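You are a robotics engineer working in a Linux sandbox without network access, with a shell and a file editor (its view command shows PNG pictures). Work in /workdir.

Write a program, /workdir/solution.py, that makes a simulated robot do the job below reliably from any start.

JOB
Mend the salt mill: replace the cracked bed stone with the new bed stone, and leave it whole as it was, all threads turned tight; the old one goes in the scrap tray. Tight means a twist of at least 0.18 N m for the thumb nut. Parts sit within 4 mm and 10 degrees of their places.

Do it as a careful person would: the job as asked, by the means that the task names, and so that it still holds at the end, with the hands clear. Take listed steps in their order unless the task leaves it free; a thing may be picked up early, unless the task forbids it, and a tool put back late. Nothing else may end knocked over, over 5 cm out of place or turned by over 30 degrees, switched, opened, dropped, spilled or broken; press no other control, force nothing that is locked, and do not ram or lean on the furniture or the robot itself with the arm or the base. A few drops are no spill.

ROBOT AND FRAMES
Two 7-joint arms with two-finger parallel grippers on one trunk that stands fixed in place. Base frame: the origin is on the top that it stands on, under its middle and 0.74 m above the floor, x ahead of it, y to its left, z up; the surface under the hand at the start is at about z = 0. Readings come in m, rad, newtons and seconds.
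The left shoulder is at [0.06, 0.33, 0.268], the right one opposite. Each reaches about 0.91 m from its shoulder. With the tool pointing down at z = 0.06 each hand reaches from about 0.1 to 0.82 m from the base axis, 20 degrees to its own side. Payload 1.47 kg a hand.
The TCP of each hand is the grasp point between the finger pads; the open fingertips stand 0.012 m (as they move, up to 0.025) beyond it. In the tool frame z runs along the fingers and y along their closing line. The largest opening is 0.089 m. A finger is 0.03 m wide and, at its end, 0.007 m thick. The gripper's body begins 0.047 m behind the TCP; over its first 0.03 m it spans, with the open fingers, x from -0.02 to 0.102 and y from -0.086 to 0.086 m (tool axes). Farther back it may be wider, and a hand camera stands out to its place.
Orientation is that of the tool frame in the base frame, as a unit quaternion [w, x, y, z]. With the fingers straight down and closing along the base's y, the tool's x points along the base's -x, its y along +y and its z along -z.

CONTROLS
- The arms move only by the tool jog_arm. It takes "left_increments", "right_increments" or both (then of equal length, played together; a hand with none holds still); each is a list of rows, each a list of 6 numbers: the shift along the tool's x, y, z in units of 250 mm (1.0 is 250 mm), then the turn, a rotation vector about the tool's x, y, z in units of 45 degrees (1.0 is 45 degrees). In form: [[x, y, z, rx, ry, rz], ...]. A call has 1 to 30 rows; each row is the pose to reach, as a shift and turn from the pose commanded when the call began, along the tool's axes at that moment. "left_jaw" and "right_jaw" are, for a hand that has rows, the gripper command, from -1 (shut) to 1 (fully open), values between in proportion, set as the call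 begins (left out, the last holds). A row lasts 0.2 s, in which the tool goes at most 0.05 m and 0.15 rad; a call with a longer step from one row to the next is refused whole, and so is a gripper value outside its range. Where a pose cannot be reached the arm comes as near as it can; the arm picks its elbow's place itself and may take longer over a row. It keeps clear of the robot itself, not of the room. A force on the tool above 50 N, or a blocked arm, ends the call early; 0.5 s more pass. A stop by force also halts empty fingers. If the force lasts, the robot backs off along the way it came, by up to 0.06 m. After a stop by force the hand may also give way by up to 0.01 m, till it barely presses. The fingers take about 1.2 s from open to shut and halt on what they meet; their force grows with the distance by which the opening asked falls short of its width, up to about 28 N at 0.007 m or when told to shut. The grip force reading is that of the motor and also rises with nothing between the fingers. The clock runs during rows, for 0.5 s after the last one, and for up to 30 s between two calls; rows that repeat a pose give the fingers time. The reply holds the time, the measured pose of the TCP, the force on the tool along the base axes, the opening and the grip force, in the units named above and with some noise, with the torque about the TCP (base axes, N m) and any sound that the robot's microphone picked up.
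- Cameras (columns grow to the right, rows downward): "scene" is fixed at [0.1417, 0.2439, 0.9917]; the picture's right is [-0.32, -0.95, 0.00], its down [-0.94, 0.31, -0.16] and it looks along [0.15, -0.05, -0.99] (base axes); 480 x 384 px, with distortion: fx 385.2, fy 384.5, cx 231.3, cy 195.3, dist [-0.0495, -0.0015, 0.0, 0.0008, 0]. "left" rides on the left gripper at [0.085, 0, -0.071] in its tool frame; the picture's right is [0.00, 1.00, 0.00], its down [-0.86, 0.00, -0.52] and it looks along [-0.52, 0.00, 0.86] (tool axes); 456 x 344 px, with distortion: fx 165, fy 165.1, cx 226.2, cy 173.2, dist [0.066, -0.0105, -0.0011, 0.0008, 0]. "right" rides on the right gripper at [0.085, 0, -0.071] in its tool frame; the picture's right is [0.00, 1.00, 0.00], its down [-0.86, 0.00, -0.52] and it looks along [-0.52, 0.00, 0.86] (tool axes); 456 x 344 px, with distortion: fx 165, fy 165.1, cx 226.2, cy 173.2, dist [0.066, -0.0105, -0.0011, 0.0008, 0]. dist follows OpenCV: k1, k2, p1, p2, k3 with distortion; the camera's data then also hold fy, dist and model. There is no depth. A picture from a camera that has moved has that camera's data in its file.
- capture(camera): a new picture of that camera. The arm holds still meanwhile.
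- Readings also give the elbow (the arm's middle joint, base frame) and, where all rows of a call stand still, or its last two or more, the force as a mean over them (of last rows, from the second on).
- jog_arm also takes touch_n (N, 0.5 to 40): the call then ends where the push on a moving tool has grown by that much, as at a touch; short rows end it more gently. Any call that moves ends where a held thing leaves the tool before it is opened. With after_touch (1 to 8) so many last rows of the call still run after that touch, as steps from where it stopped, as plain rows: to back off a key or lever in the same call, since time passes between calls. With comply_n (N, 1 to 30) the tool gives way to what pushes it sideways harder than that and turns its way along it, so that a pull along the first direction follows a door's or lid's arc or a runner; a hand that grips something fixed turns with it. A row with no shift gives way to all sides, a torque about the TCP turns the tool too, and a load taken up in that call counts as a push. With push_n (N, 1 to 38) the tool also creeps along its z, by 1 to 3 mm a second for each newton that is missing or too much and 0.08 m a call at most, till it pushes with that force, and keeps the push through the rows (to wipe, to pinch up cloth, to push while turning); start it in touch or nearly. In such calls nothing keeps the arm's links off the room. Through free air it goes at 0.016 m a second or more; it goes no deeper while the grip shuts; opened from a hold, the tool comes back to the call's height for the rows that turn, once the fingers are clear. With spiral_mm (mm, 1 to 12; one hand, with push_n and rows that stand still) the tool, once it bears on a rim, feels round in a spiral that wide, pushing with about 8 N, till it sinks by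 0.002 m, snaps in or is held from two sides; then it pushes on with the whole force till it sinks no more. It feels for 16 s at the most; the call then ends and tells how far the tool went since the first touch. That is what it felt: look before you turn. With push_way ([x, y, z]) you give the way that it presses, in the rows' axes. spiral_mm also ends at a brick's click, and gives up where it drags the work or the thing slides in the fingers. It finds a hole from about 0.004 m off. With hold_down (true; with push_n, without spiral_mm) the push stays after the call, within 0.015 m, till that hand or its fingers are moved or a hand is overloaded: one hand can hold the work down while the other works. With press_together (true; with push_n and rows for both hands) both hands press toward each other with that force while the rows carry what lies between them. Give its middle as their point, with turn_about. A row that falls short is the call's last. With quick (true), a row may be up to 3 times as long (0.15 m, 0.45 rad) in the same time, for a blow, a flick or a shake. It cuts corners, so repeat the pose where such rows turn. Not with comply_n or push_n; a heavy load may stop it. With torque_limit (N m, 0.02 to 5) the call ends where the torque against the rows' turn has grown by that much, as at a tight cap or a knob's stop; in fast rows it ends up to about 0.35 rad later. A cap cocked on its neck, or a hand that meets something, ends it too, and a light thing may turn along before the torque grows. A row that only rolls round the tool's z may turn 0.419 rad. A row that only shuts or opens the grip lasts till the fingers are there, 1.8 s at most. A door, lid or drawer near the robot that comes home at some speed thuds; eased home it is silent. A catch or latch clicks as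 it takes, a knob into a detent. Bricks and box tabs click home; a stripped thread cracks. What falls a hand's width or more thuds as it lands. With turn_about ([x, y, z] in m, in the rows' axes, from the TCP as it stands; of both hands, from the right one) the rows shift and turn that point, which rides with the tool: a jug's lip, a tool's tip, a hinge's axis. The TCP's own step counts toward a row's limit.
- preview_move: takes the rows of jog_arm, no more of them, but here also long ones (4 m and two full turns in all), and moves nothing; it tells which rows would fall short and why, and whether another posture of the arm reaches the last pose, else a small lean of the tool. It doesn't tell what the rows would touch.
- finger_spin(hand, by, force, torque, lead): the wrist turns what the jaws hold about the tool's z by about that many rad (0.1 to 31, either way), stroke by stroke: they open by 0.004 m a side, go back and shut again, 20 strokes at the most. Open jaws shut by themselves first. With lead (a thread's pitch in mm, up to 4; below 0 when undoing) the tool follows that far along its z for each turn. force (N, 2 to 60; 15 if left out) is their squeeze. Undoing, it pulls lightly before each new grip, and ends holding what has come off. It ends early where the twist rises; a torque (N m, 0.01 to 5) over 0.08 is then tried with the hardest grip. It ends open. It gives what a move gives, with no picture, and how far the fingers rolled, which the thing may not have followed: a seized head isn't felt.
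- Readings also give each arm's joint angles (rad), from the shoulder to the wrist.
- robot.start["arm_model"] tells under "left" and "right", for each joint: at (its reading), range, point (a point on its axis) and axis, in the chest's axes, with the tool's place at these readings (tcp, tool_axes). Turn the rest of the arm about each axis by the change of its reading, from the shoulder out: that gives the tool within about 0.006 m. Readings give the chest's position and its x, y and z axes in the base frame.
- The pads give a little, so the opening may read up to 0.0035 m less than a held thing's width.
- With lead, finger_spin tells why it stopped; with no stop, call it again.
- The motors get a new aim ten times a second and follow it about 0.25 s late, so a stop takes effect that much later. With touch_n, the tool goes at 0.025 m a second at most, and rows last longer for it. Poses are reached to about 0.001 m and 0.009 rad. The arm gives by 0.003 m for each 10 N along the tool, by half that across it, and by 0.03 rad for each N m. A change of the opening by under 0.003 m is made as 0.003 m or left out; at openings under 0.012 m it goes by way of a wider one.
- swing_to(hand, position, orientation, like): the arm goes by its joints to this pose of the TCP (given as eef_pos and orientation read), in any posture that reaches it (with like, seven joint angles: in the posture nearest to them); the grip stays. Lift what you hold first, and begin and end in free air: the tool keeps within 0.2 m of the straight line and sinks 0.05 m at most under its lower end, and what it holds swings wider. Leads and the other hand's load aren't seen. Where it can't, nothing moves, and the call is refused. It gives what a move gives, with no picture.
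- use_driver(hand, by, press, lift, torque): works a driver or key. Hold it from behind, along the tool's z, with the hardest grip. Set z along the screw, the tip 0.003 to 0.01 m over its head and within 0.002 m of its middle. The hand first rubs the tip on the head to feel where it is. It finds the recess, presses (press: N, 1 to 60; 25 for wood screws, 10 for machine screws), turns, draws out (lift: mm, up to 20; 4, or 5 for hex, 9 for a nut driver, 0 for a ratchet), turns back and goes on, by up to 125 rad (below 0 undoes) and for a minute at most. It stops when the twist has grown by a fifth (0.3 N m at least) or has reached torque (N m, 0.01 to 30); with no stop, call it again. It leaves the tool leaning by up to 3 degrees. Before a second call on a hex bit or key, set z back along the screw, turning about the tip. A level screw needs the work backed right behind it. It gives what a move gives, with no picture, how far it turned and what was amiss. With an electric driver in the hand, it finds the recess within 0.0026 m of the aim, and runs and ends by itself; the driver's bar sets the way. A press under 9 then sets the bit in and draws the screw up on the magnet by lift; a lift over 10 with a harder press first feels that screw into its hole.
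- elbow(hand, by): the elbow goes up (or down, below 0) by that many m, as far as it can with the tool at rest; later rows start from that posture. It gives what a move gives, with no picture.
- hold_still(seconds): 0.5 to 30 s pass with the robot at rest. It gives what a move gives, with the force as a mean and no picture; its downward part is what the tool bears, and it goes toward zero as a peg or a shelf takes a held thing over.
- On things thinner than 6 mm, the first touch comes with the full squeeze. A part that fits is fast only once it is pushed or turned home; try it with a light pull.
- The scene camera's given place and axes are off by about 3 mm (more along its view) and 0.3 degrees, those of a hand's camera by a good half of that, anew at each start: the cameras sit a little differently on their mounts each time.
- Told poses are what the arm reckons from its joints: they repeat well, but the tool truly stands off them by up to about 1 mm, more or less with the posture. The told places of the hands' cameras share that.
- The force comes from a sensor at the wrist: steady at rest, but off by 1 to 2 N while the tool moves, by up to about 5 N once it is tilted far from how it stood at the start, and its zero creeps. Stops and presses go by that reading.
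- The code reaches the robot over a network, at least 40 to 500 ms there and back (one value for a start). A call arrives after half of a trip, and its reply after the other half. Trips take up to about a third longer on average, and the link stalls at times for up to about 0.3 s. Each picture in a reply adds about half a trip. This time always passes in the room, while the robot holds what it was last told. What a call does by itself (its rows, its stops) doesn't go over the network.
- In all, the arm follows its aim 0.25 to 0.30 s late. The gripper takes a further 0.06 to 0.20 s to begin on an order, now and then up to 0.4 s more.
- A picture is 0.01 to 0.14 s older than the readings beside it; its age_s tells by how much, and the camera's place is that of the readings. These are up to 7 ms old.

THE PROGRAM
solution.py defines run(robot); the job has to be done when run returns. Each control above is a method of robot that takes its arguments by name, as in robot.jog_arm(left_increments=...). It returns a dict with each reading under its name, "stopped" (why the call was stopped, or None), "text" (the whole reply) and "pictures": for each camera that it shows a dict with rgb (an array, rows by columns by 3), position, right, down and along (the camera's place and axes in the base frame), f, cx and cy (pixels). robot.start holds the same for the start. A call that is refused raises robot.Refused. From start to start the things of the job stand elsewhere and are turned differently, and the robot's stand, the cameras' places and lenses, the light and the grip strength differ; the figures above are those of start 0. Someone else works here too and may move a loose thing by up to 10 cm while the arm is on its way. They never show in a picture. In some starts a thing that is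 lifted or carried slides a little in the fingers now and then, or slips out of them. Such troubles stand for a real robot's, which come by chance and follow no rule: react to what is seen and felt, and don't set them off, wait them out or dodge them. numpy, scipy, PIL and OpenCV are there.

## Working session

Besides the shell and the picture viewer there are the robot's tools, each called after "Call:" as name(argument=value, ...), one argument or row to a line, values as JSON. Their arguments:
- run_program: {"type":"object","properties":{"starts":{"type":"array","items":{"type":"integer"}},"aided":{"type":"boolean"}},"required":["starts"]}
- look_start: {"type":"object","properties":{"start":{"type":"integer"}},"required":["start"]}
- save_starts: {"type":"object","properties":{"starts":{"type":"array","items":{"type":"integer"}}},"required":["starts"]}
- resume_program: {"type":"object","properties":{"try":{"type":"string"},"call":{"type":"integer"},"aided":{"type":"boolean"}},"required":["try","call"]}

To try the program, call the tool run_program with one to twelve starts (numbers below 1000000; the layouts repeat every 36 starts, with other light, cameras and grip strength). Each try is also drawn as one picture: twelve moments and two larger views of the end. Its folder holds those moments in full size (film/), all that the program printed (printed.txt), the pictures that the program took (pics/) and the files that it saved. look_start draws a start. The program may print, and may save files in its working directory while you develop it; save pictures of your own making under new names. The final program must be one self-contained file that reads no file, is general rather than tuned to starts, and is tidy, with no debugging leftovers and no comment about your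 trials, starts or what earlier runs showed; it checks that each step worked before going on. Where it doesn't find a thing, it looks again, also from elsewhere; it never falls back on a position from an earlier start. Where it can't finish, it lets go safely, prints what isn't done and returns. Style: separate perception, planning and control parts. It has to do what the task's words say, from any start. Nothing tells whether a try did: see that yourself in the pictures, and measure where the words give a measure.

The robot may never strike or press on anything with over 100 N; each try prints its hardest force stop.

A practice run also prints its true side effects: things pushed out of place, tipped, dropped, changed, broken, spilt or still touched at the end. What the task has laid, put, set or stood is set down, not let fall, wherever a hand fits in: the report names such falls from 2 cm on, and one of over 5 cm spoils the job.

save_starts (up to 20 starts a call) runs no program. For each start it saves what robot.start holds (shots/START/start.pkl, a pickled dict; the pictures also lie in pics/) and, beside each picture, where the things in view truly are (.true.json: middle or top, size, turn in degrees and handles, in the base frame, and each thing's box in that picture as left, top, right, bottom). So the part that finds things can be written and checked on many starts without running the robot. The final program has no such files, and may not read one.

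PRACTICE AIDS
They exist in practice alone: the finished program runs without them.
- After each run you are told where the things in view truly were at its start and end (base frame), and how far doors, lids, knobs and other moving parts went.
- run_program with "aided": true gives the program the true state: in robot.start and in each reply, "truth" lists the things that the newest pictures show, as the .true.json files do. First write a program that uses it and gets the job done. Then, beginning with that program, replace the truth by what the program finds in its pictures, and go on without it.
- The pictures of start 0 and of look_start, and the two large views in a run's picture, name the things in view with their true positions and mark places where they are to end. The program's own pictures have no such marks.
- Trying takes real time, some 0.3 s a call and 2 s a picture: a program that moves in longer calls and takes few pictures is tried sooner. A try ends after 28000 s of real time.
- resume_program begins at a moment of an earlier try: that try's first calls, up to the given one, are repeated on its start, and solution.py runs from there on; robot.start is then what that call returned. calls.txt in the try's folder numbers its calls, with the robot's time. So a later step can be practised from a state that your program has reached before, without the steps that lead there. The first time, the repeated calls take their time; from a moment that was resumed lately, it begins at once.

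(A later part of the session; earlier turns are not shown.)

Call:
run_program(
  starts=[1034,1035,1036,1037,1038,1039,1040,1041,1042,1043,1044,1045],
  aided=false,
)

```text
start 1034: the program ran to its end; ended at 617 s after 298 calls; force stops 0; side effects: none; picture: runs/063_start1034/film.png
truly, at the start (base frame, m): new bed stone middle [0.247, 0.179, 0.01], turned -155.0 degrees; wooden hopper middle [0.24, 0.35, 0.057], turned -90.0 degrees; mill crank middle [0.24, 0.315, 0.106], turned -90.0 degrees; thumb nut middle [0.24, 0.35, 0.108], turned -90.0 degrees; scrap top [0.226, 0.024, 0.004], turned -91.0 degrees; leaflet middle [0.531, 0.086, 0.133], turned -89.0 degrees; herb crock middle [0.52, -0.22, 0.059], turned -90.0 degrees; scrap tray middle [0.226, 0.024, 0.01], turned -91.0 degrees
truly, at the end (base frame, m): new bed stone middle [0.24, 0.35, 0.036], turned 175.0 degrees; runner stone middle [0.239, 0.351, 0.056], turned -90.0 degrees; wooden hopper middle [0.239, 0.35, 0.057], turned -90.0 degrees; mill crank middle [0.24, 0.315, 0.105], turned -90.0 degrees; thumb nut middle [0.24, 0.35, 0.107], turned 6.0 degrees; cracked bed stone middle [0.225, 0.024, 0.014], turned -61.0 degrees; scrap top [0.226, 0.024, 0.004], turned -91.0 degrees; scrap tray middle [0.226, 0.024, 0.01], turned -91.0 degrees; leaflet middle [0.531, 0.086, 0.133], turned -89.0 degrees
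The mill is mended, and the cracked stone lies in the scrap tray.

start 1035: the program ran to its end; ended at 595 s after 342 calls; force stops 0; side effects: none; picture: runs/063_start1035/film.png
truly, at the start (base frame, m): new bed stone middle [0.316, -0.094, 0.01], turned -98.0 degrees; wooden hopper middle [0.134, 0.064, 0.057], turned -45.0 degrees; mill crank middle [0.159, 0.039, 0.106], turned -45.0 degrees; thumb nut middle [0.134, 0.064, 0.108], turned -45.0 degrees; scrap top [0.381, -0.311, 0.004], turned -12.0 degrees; leaflet middle [0.507, 0.075, 0.133], turned -41.0 degrees; scrap tray middle [0.381, -0.311, 0.01], turned -12.0 degrees
truly, at the end (base frame, m): new bed stone middle [0.134, 0.064, 0.036], turned -56.0 degrees; runner stone middle [0.134, 0.064, 0.056], turned -45.0 degrees; wooden hopper middle [0.135, 0.064, 0.057], turned -45.0 degrees; mill crank middle [0.159, 0.039, 0.105], turned -45.0 degrees; thumb nut middle [0.134, 0.064, 0.107], turned 116.0 degrees; cracked bed stone middle [0.38, -0.31, 0.014], turned -117.0 degrees; scrap top [0.381, -0.311, 0.004], turned -12.0 degrees
Mishap: the thumb nut left the fingers.
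Mishap: the new bed stone left the fingers.
Mishap: the thumb nut left the fingers.
The mill is mended, and the cracked stone lies in the scrap tray.

start 1036: the program ran to its end; ended at 519 s after 295 calls; force stops 0; side effects: none; picture: runs/063_start1036/film.png
truly, at the start (base frame, m): new bed stone middle [0.144, -0.171, 0.01], turned 101.0 degrees; runner stone middle [0.134, 0.064, 0.056], turned -45.0 degrees; wooden hopper middle [0.134, 0.064, 0.057], turned -45.0 degrees; mill crank middle [0.159, 0.039, 0.106], turned -45.0 degrees; thumb nut middle [0.134, 0.064, 0.108], turned -45.0 degrees; scrap top [0.35, -0.155, 0.004], turned 164.0 degrees; leaflet middle [0.504, 0.092, 0.133], turned -45.0 degrees; scrap tray middle [0.35, -0.155, 0.01], turned 164.0 degrees
truly, at the end (base frame, m): runner stone middle [0.134, 0.063, 0.056], turned -44.0 degrees; wooden hopper middle [0.135, 0.064, 0.057], turned -45.0 degrees; mill crank middle [0.159, 0.039, 0.105], turned -45.0 degrees; thumb nut middle [0.134, 0.064, 0.107], turned 135.0 degrees; cracked bed stone middle [0.35, -0.155, 0.014], turned -76.0 degrees; scrap top [0.35, -0.155, 0.004], turned 164.0 degrees; scrap tray middle [0.35, -0.155, 0.01], turned 164.0 degrees
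The mill is mended, and the cracked stone lies in the scrap tray.

start 1037: the program ran to its end; ended at 521 s after 299 calls; force stops 0; side effects: none; picture: runs/063_start1037/film.png
truly, at the start (base frame, m): new bed stone middle [0.35, 0.244, 0.01], turned 71.0 degrees; runner stone middle [0.24, 0.25, 0.056], turned -90.0 degrees; wooden hopper middle [0.24, 0.25, 0.057], turned -90.0 degrees; mill crank middle [0.24, 0.215, 0.106], turned -90.0 degrees; thumb nut middle [0.24, 0.25, 0.108], turned -90.0 degrees; scrap top [0.155, 0.079, 0.004], turned -81.0 degrees; leaflet middle [0.527, -0.02, 0.133], turned -91.0 degrees; salt crock middle [0.52, 0.52, 0.059], turned -90.0 degrees
truly, at the end (base frame, m): new bed stone middle [0.24, 0.25, 0.036], turned 72.0 degrees; runner stone middle [0.24, 0.249, 0.056], turned -91.0 degrees; wooden hopper middle [0.241, 0.25, 0.057], turned -91.0 degrees; mill crank middle [0.24, 0.215, 0.105], turned -90.0 degrees; thumb nut middle [0.24, 0.25, 0.107], turned 72.0 degrees; cracked bed stone middle [0.154, 0.079, 0.014], turned -81.0 degrees; scrap top [0.155, 0.079, 0.004], turned -81.0 degrees; scrap tray middle [0.155, 0.079, 0.01], turned -81.0 degrees; leaflet middle [0.527, -0.02, 0.133], turned -91.0 degrees
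The mill is mended, and the cracked stone lies in the scrap tray.

start 1038: the program ran to its end; ended at 500 s after 293 calls; force stops 0; side effects: none; picture: runs/063_start1038/film.png
truly, at the start (base frame, m): runner stone middle [0.34, 0.3, 0.056], turned -90.0 degrees; wooden hopper middle [0.34, 0.3, 0.057], turned -90.0 degrees; mill crank middle [0.34, 0.265, 0.106], turned -90.0 degrees; thumb nut middle [0.34, 0.3, 0.108], turned -90.0 degrees; scrap top [0.172, 0.077, 0.004], turned 138.0 degrees; leaflet middle [0.569, 0.097, 0.133], turned -82.0 degrees; scrap tray middle [0.172, 0.077, 0.01], turned 138.0 degrees; salt crock middle [0.62, 0.57, 0.059], turned -90.0 degrees
truly, at the end (base frame, m): runner stone middle [0.34, 0.301, 0.056], turned -89.0 degrees; wooden hopper middle [0.34, 0.301, 0.057], turned -90.0 degrees; mill crank middle [0.34, 0.265, 0.105], turned -90.0 degrees; thumb nut middle [0.34, 0.3, 0.107], turned -6.0 degrees; cracked bed stone middle [0.172, 0.077, 0.014], turned -147.0 degrees; scrap top [0.172, 0.077, 0.004], turned 138.0 degrees; leaflet middle [0.569, 0.097, 0.133], turned -82.0 degrees; herb crock middle [0.62, -0.27, 0.059], turned -90.0 degrees; scrap tray middle [0.172, 0.077, 0.01], turned 138.0 degrees
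The mill is mended, and the cracked stone lies in the scrap tray.

start 1039: the program ran to its end; ended at 475 s after 293 calls; force stops 0; side effects: none; picture: runs/063_start1039/film.png
truly, at the start (base frame, m): new bed stone middle [0.042, 0.098, 0.01], turned -64.0 degrees; runner stone middle [0.11, -0.1, 0.056], turned 90.0 degrees; wooden hopper middle [0.11, -0.1, 0.057], turned 90.0 degrees; mill crank middle [0.11, -0.065, 0.106], turned 90.0 degrees; thumb nut middle [0.11, -0.1, 0.108], turned 90.0 degrees; scrap top [0.231, 0.107, 0.004], turned 88.0 degrees; scrap tray middle [0.231, 0.107, 0.01], turned 88.0 degrees
truly, at the end (base frame, m): runner stone middle [0.11, -0.1, 0.056], turned 91.0 degrees; wooden hopper middle [0.11, -0.1, 0.057], turned 90.0 degrees; mill crank middle [0.11, -0.065, 0.105], turned 90.0 degrees; thumb nut middle [0.11, -0.1, 0.107], turned -21.0 degrees; cracked bed stone middle [0.229, 0.105, 0.014], turned 132.0 degrees; scrap top [0.231, 0.107, 0.004], turned 88.0 degrees; leaflet middle [-0.16, 0.005, 0.133], turned 90.0 degrees; scrap tray middle [0.231, 0.107, 0.01], turned 88.0 degrees
The mill is mended, and the cracked stone lies in the scrap tray.

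start 1040: the program ran to its end; ended at 539 s after 292 calls; force stops 0; side effects: none; picture: runs/063_start1040/film.png
truly, at the start (base frame, m): new bed stone middle [0.238, 0.108, 0.01], turned 175.0 degrees; runner stone middle [0.24, 0.25, 0.056], turned -90.0 degrees; wooden hopper middle [0.24, 0.25, 0.057], turned -90.0 degrees; mill crank middle [0.24, 0.215, 0.106], turned -90.0 degrees; thumb nut middle [0.24, 0.25, 0.108], turned -90.0 degrees; scrap top [0.202, -0.111, 0.004], turned -65.0 degrees; leaflet middle [0.531, 0.197, 0.133], turned -88.0 degrees; salt crock middle [0.52, 0.52, 0.059], turned -90.0 degrees; scrap tray middle [0.202, -0.111, 0.01], turned -65.0 degrees; herb crock middle [0.52, -0.32, 0.059], turned -90.0 degrees
truly, at the end (base frame, m): new bed stone middle [0.24, 0.25, 0.036], turned 95.0 degrees; runner stone middle [0.24, 0.25, 0.056], turned -91.0 degrees; wooden hopper middle [0.24, 0.25, 0.057], turned -91.0 degrees; mill crank middle [0.24, 0.215, 0.105], turned -90.0 degrees; thumb nut middle [0.24, 0.25, 0.107], turned -10.0 degrees; cracked bed stone middle [0.2, -0.111, 0.014], turned 25.0 degrees; scrap top [0.202, -0.111, 0.004], turned -65.0 degrees; scrap tray middle [0.202, -0.111, 0.01], turned -65.0 degrees; leaflet middle [0.531, 0.197, 0.133], turned -88.0 degrees
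The mill is mended, and the cracked stone lies in the scrap tray.

start 1041: the program ran to its end; ended at 518 s after 283 calls; force stops 0; side effects: none; picture: runs/063_start1041/film.png
truly, at the start (base frame, m): new bed stone middle [0.368, 0.191, 0.01], turned 87.0 degrees; runner stone middle [0.34, 0.35, 0.056], turned -90.0 degrees; wooden hopper middle [0.34, 0.35, 0.057], turned -90.0 degrees; mill crank middle [0.34, 0.315, 0.106], turned -90.0 degrees; thumb nut middle [0.34, 0.35, 0.108], turned -90.0 degrees; scrap top [0.287, -0.007, 0.004], turned -60.0 degrees; salt crock middle [0.62, 0.62, 0.059], turned -90.0 degrees; leaflet middle [0.565, 0.251, 0.133], turned -104.0 degrees; scrap tray middle [0.287, -0.007, 0.01], turned -60.0 degrees
truly, at the end (base frame, m): runner stone middle [0.341, 0.35, 0.056], turned -89.0 degrees; wooden hopper middle [0.34, 0.351, 0.057], turned -91.0 degrees; mill crank middle [0.34, 0.315, 0.105], turned -90.0 degrees; thumb nut middle [0.34, 0.35, 0.107], turned 31.0 degrees; cracked bed stone middle [0.288, -0.007, 0.014], turned 14.0 degrees; scrap top [0.287, -0.007, 0.004], turned -60.0 degrees; leaflet middle [0.565, 0.251, 0.133], turned -104.0 degrees; salt crock middle [0.62, 0.62, 0.059], turned -90.0 degrees
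The mill is mended, and the cracked stone lies in the scrap tray.

start 1042: the program ran to its end; ended at 518 s after 296 calls; force stops 0; side effects: none; picture: runs/063_start1042/film.png
truly, at the start (base frame, m): new bed stone middle [0.233, 0.002, 0.01], turned -61.0 degrees; runner stone middle [0.417, 0.219, 0.056], turned -135.0 degrees; wooden hopper middle [0.417, 0.219, 0.057], turned -135.0 degrees; mill crank middle [0.393, 0.195, 0.106], turned -135.0 degrees; thumb nut middle [0.417, 0.219, 0.108], turned -135.0 degrees; scrap top [0.13, 0.136, 0.004], turned 63.0 degrees; leaflet middle [0.549, 0.04, 0.133], turned -123.0 degrees
truly, at the end (base frame, m): runner stone middle [0.417, 0.22, 0.056], turned -135.0 degrees; wooden hopper middle [0.418, 0.219, 0.057], turned -135.0 degrees; mill crank middle [0.393, 0.195, 0.105], turned -135.0 degrees; thumb nut middle [0.417, 0.219, 0.107], turned -155.0 degrees; cracked bed stone middle [0.129, 0.135, 0.014], turned -27.0 degrees; scrap top [0.13, 0.136, 0.004], turned 63.0 degrees; leaflet middle [0.549, 0.04, 0.133], turned -123.0 degrees; scrap tray middle [0.13, 0.136, 0.01], turned 63.0 degrees
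Mishap: the crank left the fingers.
The mill is mended, and the cracked stone lies in the scrap tray.

start 1043: the program ran to its end; ended at 679 s after 387 calls; force stops 0; side effects: none; picture: runs/063_start1043/film.png
truly, at the start (base frame, m): new bed stone middle [0.452, 0.126, 0.01], turned 155.0 degrees; runner stone middle [0.417, 0.219, 0.056], turned -135.0 degrees; wooden hopper middle [0.417, 0.219, 0.057], turned -135.0 degrees; mill crank middle [0.393, 0.195, 0.106], turned -135.0 degrees; thumb nut middle [0.417, 0.219, 0.108], turned -135.0 degrees; scrap top [0.281, 0.063, 0.004], turned -78.0 degrees; scrap tray middle [0.281, 0.063, 0.01], turned -78.0 degrees; leaflet middle [0.563, -0.04, 0.133], turned -135.0 degrees
truly, at the end (base frame, m): runner stone middle [0.417, 0.219, 0.056], turned -137.0 degrees; wooden hopper middle [0.418, 0.219, 0.057], turned -136.0 degrees; mill crank middle [0.393, 0.195, 0.105], turned -135.0 degrees; thumb nut middle [0.417, 0.219, 0.107], turned 29.0 degrees; cracked bed stone middle [0.279, 0.061, 0.014], turned 177.0 degrees; scrap top [0.281, 0.063, 0.004], turned -78.0 degrees; scrap tray middle [0.281, 0.063, 0.01], turned -78.0 degrees; leaflet middle [0.563, -0.04, 0.133], turned -135.0 degrees
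Mishap: the hopper left the fingers.
Mishap: the runner stone left the fingers.
Mishap: the thumb nut left the fingers.
Mishap: the thumb nut left the fingers.
The mill is mended, and the cracked stone lies in the scrap tray.

start 1044: the program ran to its end; ended at 463 s after 285 calls; force stops 0; side effects: none; picture: runs/063_start1044/film.png
truly, at the start (base frame, m): new bed stone middle [0.17, 0.072, 0.01], turned -97.0 degrees; runner stone middle [0.417, 0.219, 0.056], turned -135.0 degrees; wooden hopper middle [0.417, 0.219, 0.057], turned -135.0 degrees; mill crank middle [0.393, 0.195, 0.106], turned -135.0 degrees; thumb nut middle [0.417, 0.219, 0.108], turned -135.0 degrees; scrap top [0.356, 0.077, 0.004], turned 46.0 degrees; leaflet middle [0.574, -0.006, 0.133], turned -129.0 degrees; scrap tray middle [0.356, 0.077, 0.01], turned 46.0 degrees
truly, at the end (base frame, m): runner stone middle [0.417, 0.219, 0.056], turned -134.0 degrees; wooden hopper middle [0.417, 0.22, 0.057], turned -135.0 degrees; mill crank middle [0.392, 0.195, 0.105], turned -135.0 degrees; thumb nut middle [0.417, 0.219, 0.107], turned 10.0 degrees; cracked bed stone middle [0.355, 0.077, 0.014], turned -180.0 degrees; scrap top [0.356, 0.077, 0.004], turned 46.0 degrees; scrap tray middle [0.356, 0.077, 0.01], turned 46.0 degrees; leaflet middle [0.574, -0.006, 0.133], turned -129.0 degrees
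The mill is mended, and the cracked stone lies in the scrap tray.

start 1045: the program ran to its end; ended at 625 s after 327 calls; force stops 0; side effects: none; picture: runs/063_start1045/film.png
truly, at the start (base frame, m): new bed stone middle [0.145, 0.036, 0.01], turned 16.0 degrees; runner stone middle [0.11, -0.1, 0.056], turned 90.0 degrees; wooden hopper middle [0.11, -0.1, 0.057], turned 90.0 degrees; mill crank middle [0.11, -0.065, 0.106], turned 90.0 degrees; thumb nut middle [0.11, -0.1, 0.108], turned 90.0 degrees; scrap top [0.255, 0.224, 0.004], turned 110.0 degrees; scrap tray middle [0.255, 0.224, 0.01], turned 110.0 degrees
truly, at the end (base frame, m): runner stone middle [0.11, -0.1, 0.056], turned 91.0 degrees; wooden hopper middle [0.11, -0.101, 0.057], turned 90.0 degrees; mill crank middle [0.11, -0.065, 0.105], turned 90.0 degrees; thumb nut middle [0.11, -0.1, 0.107], turned -60.0 degrees; cracked bed stone middle [0.255, 0.224, 0.014], turned 139.0 degrees; scrap top [0.255, 0.224, 0.004], turned 110.0 degrees; leaflet middle [-0.174, 0.151, 0.133], turned 89.0 degrees
The mill is mended, and the cracked stone lies in the scrap tray.
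```

```bash
cd /workdir && md5sum solution.py runs/063_start1045/solution.py && ls runs/063_start1034 runs/063_start1034/film && tail -14 runs/063_start1034/calls.txt | cut -c1-220; python3 - <<'E'
from PIL import Image, ImageDraw
import glob
runs=sorted(glob.glob('/workdir/runs/063_*'))
m=Image.new('RGB',(4*400,3*320))
for k,r in enumerate(runs):
    im=Image.open(r+'/film.png').convert('RGB'); w,h=im.size
    f=sorted(glob.glob(r+'/film/*'))
    e=im.crop((int(w*995/1280),int(h*400/1000),int(w*1245/1280),int(h*600/1000))).resize((400,320),Image.LANCZOS)
    ImageDraw.Draw(e).text((4,4),r[-4:],fill='yellow'); m.paste(e,(k%4*400,k//4*320))
m.save('/workdir/dev/v.png')
E
```

```text
86bfcace6fe97af73d4941d4fd3af2a3  solution.py
86bfcace6fe97af73d4941d4fd3af2a3  runs/063_start1045/solution.py
runs/063_start1034:
calls.txt
film
film.png
pics
printed.txt
solution.py

runs/063_start1034/film:
00_0s.png
01_46s.png
02_73s.png
03_97s.png
04_126s.png
05_161s.png
06_206s.png
07_259s.png
08_322s.png
09_413s.png
10_509s.png
11_617s.png
285 594.1 s jog_arm
286 595.9 s jog_arm
287 599.8 s jog_arm
288 601.4 s jog_arm
289 602.8 s jog_arm
290 603.9 s jog_arm
291 605.7 s jog_arm
292 606.9 s jog_arm
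293 608.4 s jog_arm
294 610.3 s jog_arm
295 610.8 s capture
296 611.8 s preview_move
297 613.7 s jog_arm
298 617.1 s swing_to
```

View /workdir/dev/v.png

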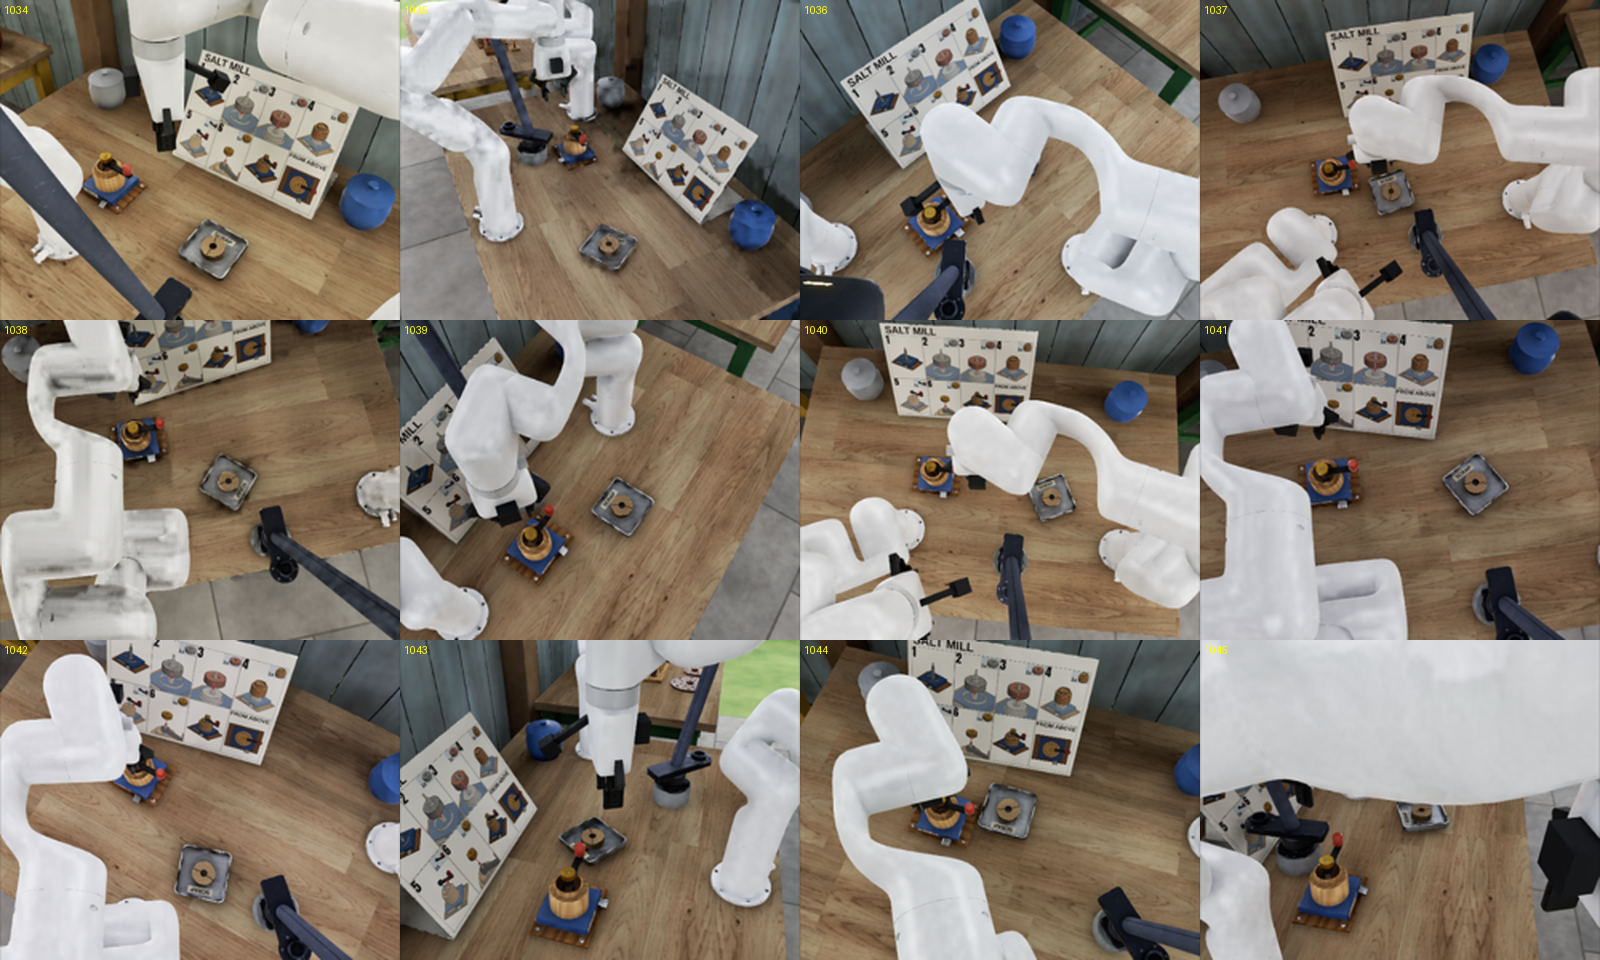

